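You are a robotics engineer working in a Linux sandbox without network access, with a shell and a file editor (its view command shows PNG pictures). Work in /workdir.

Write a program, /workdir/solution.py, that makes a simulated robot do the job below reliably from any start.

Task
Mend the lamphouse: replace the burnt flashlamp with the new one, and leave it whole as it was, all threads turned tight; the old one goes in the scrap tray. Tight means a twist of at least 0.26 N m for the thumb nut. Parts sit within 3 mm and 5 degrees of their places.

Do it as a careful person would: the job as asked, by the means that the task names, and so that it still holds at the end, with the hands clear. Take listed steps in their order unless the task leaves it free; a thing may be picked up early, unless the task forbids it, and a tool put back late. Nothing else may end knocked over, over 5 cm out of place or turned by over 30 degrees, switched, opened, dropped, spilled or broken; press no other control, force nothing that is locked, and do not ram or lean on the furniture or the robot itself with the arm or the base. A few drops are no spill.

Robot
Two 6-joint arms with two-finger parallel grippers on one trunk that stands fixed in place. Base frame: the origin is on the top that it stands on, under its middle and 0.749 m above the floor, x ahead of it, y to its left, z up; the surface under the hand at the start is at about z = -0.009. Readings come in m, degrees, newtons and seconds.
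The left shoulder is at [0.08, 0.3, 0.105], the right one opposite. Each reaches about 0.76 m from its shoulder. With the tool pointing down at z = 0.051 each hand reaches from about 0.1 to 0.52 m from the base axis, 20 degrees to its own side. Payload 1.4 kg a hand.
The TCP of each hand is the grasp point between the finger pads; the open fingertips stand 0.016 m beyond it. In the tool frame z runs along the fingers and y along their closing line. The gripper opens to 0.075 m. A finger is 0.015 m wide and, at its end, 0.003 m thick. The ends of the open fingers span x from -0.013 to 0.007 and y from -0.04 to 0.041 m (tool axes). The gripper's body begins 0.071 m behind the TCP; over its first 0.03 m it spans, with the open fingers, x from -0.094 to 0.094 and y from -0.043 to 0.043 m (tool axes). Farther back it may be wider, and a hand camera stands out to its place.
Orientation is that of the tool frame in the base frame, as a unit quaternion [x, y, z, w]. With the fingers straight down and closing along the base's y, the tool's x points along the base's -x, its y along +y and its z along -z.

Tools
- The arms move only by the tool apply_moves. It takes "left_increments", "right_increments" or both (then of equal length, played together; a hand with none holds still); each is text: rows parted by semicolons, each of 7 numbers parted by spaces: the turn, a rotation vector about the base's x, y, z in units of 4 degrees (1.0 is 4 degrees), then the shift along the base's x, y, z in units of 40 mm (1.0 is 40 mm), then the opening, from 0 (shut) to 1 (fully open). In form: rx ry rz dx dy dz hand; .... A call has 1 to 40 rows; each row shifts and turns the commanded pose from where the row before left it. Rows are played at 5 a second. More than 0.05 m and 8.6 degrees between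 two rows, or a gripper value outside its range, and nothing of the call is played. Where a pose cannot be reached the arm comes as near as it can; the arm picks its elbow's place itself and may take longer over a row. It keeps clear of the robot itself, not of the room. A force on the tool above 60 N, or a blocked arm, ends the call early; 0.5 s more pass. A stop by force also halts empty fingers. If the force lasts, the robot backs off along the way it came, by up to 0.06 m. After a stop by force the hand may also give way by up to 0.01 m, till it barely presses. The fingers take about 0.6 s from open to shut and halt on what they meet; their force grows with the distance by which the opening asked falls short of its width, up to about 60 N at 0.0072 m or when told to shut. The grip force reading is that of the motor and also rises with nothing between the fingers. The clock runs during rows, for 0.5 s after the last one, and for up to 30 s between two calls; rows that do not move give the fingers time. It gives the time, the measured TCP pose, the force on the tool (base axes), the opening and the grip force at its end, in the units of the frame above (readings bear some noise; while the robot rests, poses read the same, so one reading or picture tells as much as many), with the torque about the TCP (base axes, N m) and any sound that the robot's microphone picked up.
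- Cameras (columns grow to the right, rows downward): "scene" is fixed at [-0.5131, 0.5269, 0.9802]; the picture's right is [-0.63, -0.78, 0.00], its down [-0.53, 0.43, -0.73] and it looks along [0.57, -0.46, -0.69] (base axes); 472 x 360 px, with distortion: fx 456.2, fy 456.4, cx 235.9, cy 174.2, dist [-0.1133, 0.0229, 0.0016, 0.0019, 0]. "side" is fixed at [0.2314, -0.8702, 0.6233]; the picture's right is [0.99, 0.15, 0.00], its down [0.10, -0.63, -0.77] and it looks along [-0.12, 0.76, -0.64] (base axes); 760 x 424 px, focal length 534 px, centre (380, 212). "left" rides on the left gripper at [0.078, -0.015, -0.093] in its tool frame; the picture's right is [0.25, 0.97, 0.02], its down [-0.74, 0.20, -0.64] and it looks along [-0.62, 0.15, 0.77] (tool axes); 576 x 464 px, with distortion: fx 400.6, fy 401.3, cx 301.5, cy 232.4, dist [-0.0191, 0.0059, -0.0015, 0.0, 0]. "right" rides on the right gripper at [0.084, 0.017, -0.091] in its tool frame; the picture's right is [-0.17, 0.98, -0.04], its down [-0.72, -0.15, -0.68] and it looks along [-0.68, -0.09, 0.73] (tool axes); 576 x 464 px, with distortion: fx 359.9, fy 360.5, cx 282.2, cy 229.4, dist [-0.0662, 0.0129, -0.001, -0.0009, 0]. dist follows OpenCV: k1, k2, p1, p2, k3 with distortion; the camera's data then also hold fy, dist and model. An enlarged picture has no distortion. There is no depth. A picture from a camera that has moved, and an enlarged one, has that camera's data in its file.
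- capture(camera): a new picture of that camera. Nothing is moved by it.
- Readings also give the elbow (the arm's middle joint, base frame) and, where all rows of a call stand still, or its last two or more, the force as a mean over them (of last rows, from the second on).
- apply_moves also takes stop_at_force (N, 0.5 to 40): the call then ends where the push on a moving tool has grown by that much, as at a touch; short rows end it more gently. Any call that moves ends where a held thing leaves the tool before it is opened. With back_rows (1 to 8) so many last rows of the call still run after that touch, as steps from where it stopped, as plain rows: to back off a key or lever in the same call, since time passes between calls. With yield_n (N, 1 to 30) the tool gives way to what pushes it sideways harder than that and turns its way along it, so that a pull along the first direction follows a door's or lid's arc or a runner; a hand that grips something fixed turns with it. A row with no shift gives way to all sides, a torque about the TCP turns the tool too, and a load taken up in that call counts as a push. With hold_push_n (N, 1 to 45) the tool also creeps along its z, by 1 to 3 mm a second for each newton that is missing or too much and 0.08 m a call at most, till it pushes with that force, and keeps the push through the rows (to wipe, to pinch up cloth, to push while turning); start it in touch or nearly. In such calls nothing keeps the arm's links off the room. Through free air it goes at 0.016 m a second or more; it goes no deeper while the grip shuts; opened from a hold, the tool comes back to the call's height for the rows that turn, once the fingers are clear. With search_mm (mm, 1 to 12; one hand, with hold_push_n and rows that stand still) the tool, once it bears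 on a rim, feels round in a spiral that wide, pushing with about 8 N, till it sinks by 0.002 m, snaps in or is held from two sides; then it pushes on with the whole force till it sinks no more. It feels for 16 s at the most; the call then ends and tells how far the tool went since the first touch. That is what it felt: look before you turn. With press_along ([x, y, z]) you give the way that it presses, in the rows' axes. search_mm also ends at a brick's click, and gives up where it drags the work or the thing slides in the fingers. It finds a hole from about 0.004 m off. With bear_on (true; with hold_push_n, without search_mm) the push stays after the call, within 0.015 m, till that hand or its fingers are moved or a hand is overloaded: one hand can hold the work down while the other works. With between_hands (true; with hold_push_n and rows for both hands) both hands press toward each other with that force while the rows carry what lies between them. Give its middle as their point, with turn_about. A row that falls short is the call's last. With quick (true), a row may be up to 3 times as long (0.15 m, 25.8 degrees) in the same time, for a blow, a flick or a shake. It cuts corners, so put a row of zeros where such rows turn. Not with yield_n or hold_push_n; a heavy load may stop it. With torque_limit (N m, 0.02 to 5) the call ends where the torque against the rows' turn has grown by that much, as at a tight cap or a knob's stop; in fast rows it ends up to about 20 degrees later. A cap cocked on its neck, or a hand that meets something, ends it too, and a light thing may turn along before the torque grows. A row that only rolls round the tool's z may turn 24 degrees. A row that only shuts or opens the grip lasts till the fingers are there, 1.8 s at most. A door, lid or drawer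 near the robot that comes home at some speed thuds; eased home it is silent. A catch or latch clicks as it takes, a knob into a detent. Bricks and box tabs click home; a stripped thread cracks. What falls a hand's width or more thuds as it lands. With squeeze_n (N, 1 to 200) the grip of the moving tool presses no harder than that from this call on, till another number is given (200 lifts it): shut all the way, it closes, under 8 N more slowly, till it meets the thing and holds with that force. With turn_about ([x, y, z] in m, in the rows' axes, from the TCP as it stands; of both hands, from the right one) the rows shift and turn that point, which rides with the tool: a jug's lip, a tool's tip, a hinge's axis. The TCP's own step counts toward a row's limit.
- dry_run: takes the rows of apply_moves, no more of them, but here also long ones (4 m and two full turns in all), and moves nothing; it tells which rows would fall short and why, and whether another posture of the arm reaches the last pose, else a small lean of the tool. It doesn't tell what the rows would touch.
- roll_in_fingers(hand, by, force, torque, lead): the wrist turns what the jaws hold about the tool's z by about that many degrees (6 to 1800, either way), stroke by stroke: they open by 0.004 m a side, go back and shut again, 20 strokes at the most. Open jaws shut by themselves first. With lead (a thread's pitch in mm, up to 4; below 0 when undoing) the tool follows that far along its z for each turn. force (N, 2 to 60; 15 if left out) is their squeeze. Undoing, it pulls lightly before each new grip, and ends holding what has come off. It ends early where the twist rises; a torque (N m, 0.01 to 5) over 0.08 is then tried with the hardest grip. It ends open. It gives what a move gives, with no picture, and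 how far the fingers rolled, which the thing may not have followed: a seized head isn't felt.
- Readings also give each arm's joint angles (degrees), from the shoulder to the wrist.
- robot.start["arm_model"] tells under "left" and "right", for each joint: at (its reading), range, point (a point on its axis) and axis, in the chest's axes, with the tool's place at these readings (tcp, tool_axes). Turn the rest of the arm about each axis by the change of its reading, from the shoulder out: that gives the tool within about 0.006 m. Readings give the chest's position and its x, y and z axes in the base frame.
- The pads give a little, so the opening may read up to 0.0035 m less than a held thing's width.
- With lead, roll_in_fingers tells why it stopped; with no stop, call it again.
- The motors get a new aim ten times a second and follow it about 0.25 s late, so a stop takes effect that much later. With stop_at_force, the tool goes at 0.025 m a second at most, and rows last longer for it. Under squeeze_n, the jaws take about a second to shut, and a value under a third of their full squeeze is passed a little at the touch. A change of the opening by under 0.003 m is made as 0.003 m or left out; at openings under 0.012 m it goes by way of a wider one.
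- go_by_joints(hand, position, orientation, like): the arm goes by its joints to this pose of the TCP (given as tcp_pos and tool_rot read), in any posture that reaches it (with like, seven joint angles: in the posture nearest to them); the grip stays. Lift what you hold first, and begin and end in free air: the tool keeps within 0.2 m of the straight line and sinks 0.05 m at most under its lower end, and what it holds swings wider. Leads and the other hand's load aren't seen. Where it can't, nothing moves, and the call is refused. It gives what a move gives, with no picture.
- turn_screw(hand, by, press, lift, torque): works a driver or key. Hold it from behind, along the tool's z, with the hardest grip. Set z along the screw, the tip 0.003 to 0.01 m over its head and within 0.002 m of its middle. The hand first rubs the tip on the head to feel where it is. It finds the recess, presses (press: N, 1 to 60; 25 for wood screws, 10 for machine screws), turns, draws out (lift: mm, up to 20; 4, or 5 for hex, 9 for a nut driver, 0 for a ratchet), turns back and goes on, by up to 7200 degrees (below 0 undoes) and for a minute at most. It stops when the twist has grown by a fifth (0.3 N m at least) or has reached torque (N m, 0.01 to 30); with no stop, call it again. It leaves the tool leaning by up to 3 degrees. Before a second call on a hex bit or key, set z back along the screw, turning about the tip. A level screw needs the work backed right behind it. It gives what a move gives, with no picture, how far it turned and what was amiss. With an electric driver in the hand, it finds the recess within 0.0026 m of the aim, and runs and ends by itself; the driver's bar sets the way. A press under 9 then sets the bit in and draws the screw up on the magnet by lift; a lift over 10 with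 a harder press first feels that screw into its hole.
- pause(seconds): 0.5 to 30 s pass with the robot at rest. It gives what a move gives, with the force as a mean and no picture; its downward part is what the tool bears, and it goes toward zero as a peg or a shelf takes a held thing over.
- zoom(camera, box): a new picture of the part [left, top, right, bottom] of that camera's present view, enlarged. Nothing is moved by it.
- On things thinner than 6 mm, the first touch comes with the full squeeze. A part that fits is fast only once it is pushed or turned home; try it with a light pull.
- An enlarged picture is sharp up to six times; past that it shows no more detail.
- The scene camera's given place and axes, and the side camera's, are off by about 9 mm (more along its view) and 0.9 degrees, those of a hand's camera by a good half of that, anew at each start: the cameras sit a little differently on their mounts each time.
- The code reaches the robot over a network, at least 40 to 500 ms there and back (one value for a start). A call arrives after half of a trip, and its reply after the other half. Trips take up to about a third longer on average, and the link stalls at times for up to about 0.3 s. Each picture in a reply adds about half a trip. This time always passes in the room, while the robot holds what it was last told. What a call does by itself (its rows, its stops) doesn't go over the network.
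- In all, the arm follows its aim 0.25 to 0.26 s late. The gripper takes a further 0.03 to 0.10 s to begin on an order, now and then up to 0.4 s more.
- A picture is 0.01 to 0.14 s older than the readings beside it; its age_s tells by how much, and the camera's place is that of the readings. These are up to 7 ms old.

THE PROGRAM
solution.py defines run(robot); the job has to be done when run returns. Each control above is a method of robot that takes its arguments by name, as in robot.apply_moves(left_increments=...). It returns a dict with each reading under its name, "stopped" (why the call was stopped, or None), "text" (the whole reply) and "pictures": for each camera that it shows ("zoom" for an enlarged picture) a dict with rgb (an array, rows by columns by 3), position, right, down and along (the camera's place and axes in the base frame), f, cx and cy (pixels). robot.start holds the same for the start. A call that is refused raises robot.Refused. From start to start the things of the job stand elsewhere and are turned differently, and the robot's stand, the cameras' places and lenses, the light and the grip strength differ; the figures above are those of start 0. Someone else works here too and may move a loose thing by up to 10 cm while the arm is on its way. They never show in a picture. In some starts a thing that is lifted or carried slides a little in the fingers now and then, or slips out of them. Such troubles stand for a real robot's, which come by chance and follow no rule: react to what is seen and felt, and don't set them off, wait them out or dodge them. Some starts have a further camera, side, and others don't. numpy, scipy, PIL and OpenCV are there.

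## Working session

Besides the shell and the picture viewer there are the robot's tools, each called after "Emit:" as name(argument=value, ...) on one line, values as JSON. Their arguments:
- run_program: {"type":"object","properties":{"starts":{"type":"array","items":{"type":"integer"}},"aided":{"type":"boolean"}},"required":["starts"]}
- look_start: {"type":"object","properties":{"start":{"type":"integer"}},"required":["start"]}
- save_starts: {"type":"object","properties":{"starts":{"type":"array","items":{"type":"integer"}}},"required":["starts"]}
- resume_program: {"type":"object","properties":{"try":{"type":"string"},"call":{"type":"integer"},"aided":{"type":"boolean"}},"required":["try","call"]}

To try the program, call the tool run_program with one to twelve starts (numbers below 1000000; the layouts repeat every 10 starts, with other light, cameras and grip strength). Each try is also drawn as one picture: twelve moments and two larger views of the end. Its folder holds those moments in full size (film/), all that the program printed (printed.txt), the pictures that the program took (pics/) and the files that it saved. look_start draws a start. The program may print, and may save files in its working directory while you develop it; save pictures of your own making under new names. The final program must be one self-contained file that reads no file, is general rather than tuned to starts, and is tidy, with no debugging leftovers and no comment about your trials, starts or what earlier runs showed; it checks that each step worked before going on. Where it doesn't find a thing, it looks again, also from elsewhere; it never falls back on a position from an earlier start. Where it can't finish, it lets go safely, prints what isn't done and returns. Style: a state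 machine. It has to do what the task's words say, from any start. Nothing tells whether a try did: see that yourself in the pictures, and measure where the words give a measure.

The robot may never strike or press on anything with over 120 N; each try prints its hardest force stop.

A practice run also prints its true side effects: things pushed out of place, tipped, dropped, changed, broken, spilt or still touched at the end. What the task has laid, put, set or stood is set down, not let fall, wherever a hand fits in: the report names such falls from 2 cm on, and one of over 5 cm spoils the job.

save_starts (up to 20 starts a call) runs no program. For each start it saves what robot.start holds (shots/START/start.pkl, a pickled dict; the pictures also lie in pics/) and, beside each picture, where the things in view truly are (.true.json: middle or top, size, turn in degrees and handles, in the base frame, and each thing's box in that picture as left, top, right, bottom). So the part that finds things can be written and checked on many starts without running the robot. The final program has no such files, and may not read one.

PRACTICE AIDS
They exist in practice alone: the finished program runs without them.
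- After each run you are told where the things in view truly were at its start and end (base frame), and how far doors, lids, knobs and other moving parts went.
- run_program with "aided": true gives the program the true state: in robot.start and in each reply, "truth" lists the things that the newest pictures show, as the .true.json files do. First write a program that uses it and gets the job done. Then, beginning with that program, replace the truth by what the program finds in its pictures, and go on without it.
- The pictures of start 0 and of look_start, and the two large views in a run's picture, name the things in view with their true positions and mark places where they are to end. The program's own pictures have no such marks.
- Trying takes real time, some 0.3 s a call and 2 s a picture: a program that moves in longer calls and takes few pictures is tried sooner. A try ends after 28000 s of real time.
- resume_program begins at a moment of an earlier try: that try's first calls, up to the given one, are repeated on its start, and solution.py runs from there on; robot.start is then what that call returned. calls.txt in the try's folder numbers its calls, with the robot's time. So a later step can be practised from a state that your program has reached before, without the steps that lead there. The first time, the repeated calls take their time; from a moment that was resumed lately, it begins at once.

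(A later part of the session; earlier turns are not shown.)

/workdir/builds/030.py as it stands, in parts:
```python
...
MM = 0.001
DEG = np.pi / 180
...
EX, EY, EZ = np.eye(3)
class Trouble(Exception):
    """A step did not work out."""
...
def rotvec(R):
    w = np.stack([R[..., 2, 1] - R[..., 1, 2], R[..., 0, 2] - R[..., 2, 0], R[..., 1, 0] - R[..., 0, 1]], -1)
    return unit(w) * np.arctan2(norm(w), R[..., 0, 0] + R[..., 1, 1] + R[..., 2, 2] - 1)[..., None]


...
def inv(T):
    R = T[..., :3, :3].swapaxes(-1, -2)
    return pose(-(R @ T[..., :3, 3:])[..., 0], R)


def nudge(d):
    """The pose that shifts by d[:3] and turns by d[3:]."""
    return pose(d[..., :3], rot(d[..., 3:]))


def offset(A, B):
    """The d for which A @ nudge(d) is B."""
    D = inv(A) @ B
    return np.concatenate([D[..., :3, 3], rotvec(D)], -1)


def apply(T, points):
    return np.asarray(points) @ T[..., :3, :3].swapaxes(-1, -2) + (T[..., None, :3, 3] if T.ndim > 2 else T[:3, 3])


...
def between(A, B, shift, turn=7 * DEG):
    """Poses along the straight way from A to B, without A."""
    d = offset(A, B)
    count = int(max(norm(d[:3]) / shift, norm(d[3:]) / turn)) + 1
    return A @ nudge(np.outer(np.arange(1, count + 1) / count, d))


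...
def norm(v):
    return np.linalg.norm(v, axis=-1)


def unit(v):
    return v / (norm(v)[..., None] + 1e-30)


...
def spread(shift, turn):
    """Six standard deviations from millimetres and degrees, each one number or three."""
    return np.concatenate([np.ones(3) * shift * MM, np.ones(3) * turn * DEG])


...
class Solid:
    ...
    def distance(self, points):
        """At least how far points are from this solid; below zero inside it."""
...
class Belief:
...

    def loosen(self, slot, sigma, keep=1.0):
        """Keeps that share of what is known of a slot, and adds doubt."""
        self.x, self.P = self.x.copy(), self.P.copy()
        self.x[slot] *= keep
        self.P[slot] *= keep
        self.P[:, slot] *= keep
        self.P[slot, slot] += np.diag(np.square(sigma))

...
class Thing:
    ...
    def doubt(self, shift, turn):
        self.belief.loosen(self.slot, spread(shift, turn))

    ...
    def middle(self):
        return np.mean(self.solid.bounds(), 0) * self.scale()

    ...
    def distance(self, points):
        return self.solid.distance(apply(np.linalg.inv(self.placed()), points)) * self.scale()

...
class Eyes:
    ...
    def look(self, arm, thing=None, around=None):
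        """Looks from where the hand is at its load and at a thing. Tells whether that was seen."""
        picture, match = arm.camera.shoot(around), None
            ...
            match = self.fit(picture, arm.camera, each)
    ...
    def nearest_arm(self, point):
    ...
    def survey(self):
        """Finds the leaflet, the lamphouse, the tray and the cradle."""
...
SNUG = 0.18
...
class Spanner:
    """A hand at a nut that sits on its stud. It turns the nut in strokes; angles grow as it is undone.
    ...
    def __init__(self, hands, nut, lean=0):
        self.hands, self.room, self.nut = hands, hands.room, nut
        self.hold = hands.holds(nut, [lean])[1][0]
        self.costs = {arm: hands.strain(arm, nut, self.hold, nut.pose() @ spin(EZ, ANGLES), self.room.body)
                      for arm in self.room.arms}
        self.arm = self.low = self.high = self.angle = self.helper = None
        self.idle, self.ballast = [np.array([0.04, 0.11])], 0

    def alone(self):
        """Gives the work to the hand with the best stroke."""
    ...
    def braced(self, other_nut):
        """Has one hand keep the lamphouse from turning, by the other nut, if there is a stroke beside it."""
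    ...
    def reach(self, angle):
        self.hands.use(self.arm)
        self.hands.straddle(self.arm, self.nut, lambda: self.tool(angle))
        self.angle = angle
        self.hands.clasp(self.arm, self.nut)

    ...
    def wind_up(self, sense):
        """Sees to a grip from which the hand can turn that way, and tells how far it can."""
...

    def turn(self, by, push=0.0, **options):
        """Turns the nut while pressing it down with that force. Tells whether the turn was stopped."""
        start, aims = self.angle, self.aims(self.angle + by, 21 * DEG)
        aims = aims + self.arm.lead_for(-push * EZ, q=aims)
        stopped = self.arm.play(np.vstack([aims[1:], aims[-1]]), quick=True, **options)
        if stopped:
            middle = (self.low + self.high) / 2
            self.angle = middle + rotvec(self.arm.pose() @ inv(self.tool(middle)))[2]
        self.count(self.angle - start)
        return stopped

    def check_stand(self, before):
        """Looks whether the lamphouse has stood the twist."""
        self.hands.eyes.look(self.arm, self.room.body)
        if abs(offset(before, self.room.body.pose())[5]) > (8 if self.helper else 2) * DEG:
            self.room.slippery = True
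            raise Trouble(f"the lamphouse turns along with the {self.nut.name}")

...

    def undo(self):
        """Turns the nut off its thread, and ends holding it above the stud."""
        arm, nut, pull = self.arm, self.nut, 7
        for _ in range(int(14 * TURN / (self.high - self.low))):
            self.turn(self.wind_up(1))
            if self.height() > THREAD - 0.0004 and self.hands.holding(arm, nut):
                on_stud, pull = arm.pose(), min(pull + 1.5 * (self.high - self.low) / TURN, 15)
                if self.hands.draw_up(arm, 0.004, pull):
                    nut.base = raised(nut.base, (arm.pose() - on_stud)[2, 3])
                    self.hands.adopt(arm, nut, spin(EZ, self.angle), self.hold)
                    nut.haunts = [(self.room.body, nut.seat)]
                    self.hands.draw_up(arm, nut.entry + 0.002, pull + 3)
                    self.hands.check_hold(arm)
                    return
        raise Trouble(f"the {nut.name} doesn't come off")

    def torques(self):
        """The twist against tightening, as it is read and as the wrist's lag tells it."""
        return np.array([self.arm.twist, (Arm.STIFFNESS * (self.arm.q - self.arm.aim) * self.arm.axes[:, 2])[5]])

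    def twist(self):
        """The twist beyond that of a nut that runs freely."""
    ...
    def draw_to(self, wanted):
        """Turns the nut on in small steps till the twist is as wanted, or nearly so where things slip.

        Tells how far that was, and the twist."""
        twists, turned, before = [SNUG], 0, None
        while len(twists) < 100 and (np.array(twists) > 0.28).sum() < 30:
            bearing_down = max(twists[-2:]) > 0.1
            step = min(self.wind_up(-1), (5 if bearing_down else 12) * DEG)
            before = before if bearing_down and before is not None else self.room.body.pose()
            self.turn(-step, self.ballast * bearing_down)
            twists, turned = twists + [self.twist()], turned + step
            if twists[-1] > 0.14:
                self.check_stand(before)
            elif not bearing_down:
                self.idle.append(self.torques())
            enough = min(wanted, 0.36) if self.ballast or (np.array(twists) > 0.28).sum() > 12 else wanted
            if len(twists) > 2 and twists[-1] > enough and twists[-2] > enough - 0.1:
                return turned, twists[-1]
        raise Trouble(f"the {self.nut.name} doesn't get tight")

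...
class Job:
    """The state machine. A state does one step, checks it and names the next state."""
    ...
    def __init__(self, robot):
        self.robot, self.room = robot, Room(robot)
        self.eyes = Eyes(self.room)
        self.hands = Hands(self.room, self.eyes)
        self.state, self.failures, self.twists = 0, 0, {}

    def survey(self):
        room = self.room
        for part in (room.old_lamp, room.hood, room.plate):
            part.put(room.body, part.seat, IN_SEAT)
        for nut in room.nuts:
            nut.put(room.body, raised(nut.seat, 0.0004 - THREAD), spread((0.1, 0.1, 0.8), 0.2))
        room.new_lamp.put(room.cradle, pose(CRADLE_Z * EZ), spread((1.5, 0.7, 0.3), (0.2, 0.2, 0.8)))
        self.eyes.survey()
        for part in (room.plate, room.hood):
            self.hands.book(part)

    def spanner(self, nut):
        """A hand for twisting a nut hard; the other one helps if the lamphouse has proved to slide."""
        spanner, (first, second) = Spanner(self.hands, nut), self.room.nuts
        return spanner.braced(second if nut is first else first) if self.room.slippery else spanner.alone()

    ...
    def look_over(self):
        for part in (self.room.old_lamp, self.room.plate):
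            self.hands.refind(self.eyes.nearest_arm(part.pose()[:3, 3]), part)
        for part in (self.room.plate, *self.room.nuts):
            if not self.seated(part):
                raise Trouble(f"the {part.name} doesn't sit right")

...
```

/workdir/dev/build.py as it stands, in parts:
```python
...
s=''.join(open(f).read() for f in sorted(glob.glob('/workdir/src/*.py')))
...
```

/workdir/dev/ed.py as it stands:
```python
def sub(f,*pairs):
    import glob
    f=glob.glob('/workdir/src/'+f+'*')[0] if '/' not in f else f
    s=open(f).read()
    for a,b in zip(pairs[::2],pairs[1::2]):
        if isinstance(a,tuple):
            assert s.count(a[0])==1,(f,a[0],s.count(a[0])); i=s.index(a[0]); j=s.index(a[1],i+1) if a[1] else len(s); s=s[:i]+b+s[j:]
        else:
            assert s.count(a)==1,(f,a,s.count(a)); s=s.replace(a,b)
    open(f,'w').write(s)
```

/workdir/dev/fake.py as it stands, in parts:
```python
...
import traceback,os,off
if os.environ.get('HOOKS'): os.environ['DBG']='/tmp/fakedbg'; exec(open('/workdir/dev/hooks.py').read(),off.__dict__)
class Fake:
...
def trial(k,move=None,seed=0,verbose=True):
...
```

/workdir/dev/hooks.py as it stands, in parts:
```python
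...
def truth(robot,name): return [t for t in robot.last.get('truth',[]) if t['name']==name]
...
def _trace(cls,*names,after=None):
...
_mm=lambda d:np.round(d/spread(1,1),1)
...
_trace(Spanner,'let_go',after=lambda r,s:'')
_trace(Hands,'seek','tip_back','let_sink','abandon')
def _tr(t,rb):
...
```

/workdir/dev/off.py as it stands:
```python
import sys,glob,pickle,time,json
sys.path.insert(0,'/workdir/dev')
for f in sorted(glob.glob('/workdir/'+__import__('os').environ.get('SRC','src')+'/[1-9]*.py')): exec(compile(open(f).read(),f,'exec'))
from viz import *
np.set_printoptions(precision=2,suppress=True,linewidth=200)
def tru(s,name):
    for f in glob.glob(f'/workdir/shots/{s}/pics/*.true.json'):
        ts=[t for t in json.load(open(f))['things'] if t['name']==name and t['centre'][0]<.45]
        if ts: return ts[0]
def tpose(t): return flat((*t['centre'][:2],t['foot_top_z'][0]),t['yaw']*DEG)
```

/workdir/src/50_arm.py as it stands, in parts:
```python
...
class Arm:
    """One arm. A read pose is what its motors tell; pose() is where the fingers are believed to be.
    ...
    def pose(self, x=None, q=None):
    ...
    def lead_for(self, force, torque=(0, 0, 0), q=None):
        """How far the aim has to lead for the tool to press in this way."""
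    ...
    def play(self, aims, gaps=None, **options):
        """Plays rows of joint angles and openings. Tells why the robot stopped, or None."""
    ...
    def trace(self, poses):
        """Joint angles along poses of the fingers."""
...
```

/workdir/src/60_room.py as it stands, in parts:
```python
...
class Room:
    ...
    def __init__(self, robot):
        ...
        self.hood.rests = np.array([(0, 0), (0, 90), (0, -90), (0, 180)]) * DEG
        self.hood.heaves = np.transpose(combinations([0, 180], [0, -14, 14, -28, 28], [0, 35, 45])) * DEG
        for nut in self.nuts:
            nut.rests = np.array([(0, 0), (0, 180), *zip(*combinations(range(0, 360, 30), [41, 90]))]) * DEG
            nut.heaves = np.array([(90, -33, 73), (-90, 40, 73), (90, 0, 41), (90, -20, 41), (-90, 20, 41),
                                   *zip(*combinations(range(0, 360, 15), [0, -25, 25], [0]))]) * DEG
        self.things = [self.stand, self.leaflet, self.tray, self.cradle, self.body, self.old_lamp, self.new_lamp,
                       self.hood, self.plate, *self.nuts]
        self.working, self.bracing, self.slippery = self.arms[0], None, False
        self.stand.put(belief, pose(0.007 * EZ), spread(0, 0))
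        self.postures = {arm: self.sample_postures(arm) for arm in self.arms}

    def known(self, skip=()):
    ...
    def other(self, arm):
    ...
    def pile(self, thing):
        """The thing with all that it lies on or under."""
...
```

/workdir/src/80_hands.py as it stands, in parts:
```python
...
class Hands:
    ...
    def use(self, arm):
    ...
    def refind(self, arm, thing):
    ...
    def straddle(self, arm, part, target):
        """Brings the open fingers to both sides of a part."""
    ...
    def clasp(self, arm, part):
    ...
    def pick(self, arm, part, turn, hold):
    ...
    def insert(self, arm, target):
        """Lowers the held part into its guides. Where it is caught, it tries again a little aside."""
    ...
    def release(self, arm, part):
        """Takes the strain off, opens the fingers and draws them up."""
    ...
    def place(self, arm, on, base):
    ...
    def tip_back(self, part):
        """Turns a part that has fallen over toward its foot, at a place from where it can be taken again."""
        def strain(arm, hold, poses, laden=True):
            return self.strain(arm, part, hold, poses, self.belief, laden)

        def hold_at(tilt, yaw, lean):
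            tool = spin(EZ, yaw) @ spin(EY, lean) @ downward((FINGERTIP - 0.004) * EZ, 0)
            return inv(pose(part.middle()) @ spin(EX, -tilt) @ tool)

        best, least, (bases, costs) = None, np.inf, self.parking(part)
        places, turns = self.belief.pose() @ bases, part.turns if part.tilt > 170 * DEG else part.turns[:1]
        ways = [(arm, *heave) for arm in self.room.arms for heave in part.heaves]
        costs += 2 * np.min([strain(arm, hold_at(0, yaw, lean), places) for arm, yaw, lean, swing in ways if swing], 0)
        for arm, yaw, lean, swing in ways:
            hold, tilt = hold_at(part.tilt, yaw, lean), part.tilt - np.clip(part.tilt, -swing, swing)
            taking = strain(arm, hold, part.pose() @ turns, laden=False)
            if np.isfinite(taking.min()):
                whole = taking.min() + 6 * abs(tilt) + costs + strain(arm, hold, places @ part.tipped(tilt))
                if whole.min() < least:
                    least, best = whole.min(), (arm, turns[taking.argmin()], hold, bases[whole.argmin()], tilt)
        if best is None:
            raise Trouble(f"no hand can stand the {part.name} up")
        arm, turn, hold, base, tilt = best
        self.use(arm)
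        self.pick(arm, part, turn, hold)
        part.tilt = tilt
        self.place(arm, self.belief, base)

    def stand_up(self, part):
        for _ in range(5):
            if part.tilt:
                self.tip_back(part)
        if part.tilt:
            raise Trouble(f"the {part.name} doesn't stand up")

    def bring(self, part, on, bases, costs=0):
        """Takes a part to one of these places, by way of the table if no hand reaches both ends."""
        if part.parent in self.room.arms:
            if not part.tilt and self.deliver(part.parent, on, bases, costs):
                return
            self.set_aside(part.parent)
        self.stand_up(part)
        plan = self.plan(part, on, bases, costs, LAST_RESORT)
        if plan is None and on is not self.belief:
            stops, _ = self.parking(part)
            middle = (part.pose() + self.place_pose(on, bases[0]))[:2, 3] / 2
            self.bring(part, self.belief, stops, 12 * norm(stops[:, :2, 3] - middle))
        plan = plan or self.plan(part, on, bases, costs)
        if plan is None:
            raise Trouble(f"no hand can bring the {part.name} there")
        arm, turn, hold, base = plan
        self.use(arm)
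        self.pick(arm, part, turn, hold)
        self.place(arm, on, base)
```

```bash
cd /workdir && cat > /tmp/e.py <<'E'
exec(open('/workdir/dev/ed.py').read())
sub('80',"""        self.pick(arm, part, turn, hold)
        self.place(arm, on, base)

""","""        self.pick(arm, part, turn, hold)
        self.place(arm, on, base)

    @staticmethod
    def drag(arm, target):
        \"\"\"Takes a hand that grips something on the table to a pose, pushing as hard as that proves to need.\"\"\"
        force, torque = np.zeros(3), np.zeros(3)
        for T in [*between(arm.pose(), target, 0.003, 1.5 * DEG), target, target, target]:
            stopped = arm.play([arm.trace(T) + arm.sag + arm.lead_for(force, torque)] * 2)
            if stopped:
                raise Trouble(f"the {arm.name} was stopped: {stopped}")
            force = np.clip(force + (T - arm.pose())[:3, 3] * (150, 150, 0), -9, 9)
            torque = np.clip(torque + 4 * rotvec(T @ inv(arm.pose())) * EZ, -0.9, 0.9)

    def shove(self, by):
        \"\"\"Takes the closed lamphouse by its clamp plate, and slides it by this offset.\"\"\"
        body, plate = self.room.body, self.room.plate
        motion = body.pose() @ nudge(by) @ inv(body.pose())
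        rim, plan = apply(motion, body.rim()), self.plan(plate, body, nudge(by) @ plate.seat @ plate.turns, 0)
        if plan is None or min(other.distance(rim).min() for other in self.room.known(self.room.pile(body))) < -0.004:
            raise Trouble("there is no room to slide the lamphouse")
        arm, turn, hold, _ = plan
        self.use(arm)
        self.straddle(arm, plate, lambda: plate.pose() @ turn @ inv(hold))
        self.clasp(arm, plate)
        self.drag(arm, motion @ arm.pose())
        body.base = motion @ body.base
        body.doubt((4, 4, 0), (0, 0, 2))
        self.release(arm, plate)
        self.refind(arm, body)

""")
sub('85',
"self.arm = self.low = self.high = self.angle = self.helper = None\n        self.idle, self.ballast = [np.array([0.04, 0.11])], 0",
"self.arm = self.low = self.high = self.angle = self.helper = self.stood = None\n        self.idle, self.ballast, self.lead = [np.array([0.04, 0.11])], 0, np.zeros(6)",
"        self.angle = angle\n        self.hands.clasp","        self.angle, self.stood = angle, self.room.body.pose()\n        self.hands.clasp",
("    def turn(self, by","        stopped = self.arm.play(np.vstack([aims[1:]"),
'''    def swing(self):
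        """How far the lamphouse has turned since the hand came."""
        return offset(self.stood, self.room.body.pose())[5]

    def righting(self):
        """The force with which the hand turns the lamphouse back about the helper."""
        if not self.helper:
            return np.zeros(3)
        across = unit(np.cross((self.nut.pose() - self.helper.nut.pose())[:3, 3], EZ))
        return np.clip(1.2 * self.swing() / DEG, -5, 5) * across

    def turn(self, by, push=0.0, **options):
        """Turns the nut while pressing it down with that force. Tells whether the turn was stopped."""
        start, aims = self.angle, self.aims(self.angle + by, 21 * DEG)
        leads = self.arm.lead_for(self.righting() - push * EZ, q=aims)
        aims, self.lead = aims + leads, leads[-1]
''',
("    def check_stand(self","    def undo("),
'''    def check_stand(self):
        """Looks whether the lamphouse has stood the twist."""
        seen = any(self.hands.eyes.look(self.arm, self.room.body) for _ in range(2))
        if not seen or abs(self.swing()) > (8 if self.helper else 2.5) * DEG:
            self.room.slippery = True
            self.room.needs_both |= self.ballast > 0
            raise Trouble(f"the lamphouse doesn't stay put as the {self.nut.name} is turned")

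    def loosen(self):
        for step in (6 * DEG, 8 * DEG, 12 * DEG, 14 * DEG):
            self.turn(min(self.wind_up(1), step), self.ballast)
            self.check_stand()

''',
"        return np.array([self.arm.twist, (Arm.STIFFNESS * (self.arm.q - self.arm.aim) * self.arm.axes[:, 2])[5]])",
"        lag = self.arm.q + self.lead - self.arm.aim\n        return np.array([self.arm.twist, (Arm.STIFFNESS * lag * self.arm.axes[:, 2])[5]])",
"twists, turned, before = [SNUG], 0, None","twists, turned = [SNUG], 0",
"            before = before if bearing_down and before is not None else self.room.body.pose()\n","",
"""            if twists[-1] > 0.14:
                self.check_stand(before)
            elif not bearing_down:
                self.idle.append(self.torques())
""","""            if twists[-1] < 0.14 and not bearing_down:
                self.idle.append(self.torques())
            self.check_stand()
""")
sub('60',"self.working, self.bracing, self.slippery = self.arms[0], None, False","self.working, self.bracing, self.slippery, self.needs_both = self.arms[0], None, False, False")
sub('90',"self.state, self.failures, self.twists = 0, 0, {}","self.state, self.failures, self.twists, self.home = 0, 0, {}, None",
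"        self.eyes.survey()\n","        self.eyes.survey()\n        self.home = room.body.pose()\n",
("    def spanner(self","    def loosen("),
'''    def set_straight(self, inward=0.0):
        """Has the lamphouse stand about as it did at first, or by so much nearer to the robot's middle."""
        goal = pose(-inward * np.sign(self.home[1, 3]) * EY) @ self.home
        for _ in range(3):
            astray = offset(self.room.body.pose(), goal) * (1, 1, 0, 0, 0, 1)
            if norm(astray / (spread(22, 10) if self.failures < 3 else spread(38, 22))) < 1:
                return
            self.hands.shove(astray)
        raise Trouble("the lamphouse doesn't slide to its place")

    def spanner(self, nut):
        """A hand for twisting a nut hard; the other one helps if the lamphouse has proved to slide."""
        if not self.room.slippery:
            return Spanner(self.hands, nut).alone()
        self.set_straight(0.04 * self.room.needs_both)
        first, second = self.room.nuts
        return Spanner(self.hands, nut).braced(second if nut is first else first)

''',
"""            self.hands.refind(self.eyes.nearest_arm(part.pose()[:3, 3]), part)
""","""            self.hands.refind(self.eyes.nearest_arm(part.pose()[:3, 3]), part)
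        self.set_straight()
""")
sub('/workdir/dev/hooks.py',"_trace(Hands,'seek',","""def _body(rb):
    return ['TRUE %s %s tilt %s'%(np.round(np.array(t['centre'][:2])/MM),t['yaw'],t['tilt']) for t in truth(rb,'lamphouse body')]
_trace(Spanner,'check_stand',after=lambda r,s:'swing %.1f %s'%(s.swing()/DEG,_body(s.arm.robot)))
_trace(Hands,'drag',after=lambda r,a,t:f'off {_mm(offset(t,a.pose()))} lead {(a.aim-a.q-a.sag)/DEG}')
_trace(Job,'set_straight',after=lambda r,j,*a:f'off {_mm(offset(j.home,j.room.body.pose()))} {_body(j.robot)}')
_trace(Hands,'shove','seek',""")
E
python3 /tmp/e.py && python3 dev/build.py dev/hooks.py && python3 dev/smoke.py; awk 'length>120' src/*
```

```text
built for run 30
sim 0.0 calls 9 real 0 cpu 1
smoke ok after 10 calls
```

```bash
cd /workdir && cat > dev/sh.py <<'E'
def _away(job,room):
    for by in ((0,0,-22),(0,0,22),(25,0,-12),(25,0,12),(-25,0,-12),(30,0,0)):
        try: return job.hands.shove(np.array([by[0]*MM,by[1]*MM,0,0,0,by[2]*DEG]))
        except Trouble as e:
            if 'no room to slide' not in str(e): raise
_S=Job.STATES
Job.STATES=[_S[0],('away',_away),('back',lambda j,r:j.set_straight()),*_S[13:17],('away',_away),('back',lambda j,r:j.set_straight()),*_S[16:]]
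E
python3 dev/build.py dev/hooks.py dev/sh.py && python3 dev/smoke.py; cd dev; cat > /tmp/a.py <<'E'
import sys; sys.path.insert(0,'/workdir/dev')
import fake,off
exec(open('/workdir/dev/sh.py').read(),off.__dict__)
for k in (1,7): fake.trial(k)
E
python3 /tmp/a.py
```

```text
built for run 30
sim 0.0 calls 9 real 0 cpu 1
smoke ok after 10 calls
1 None 0 ok sim 343s cpu 7s clear 13 rows 428 
7 None 0 ok sim 415s cpu 10s clear 7 rows 734 
```

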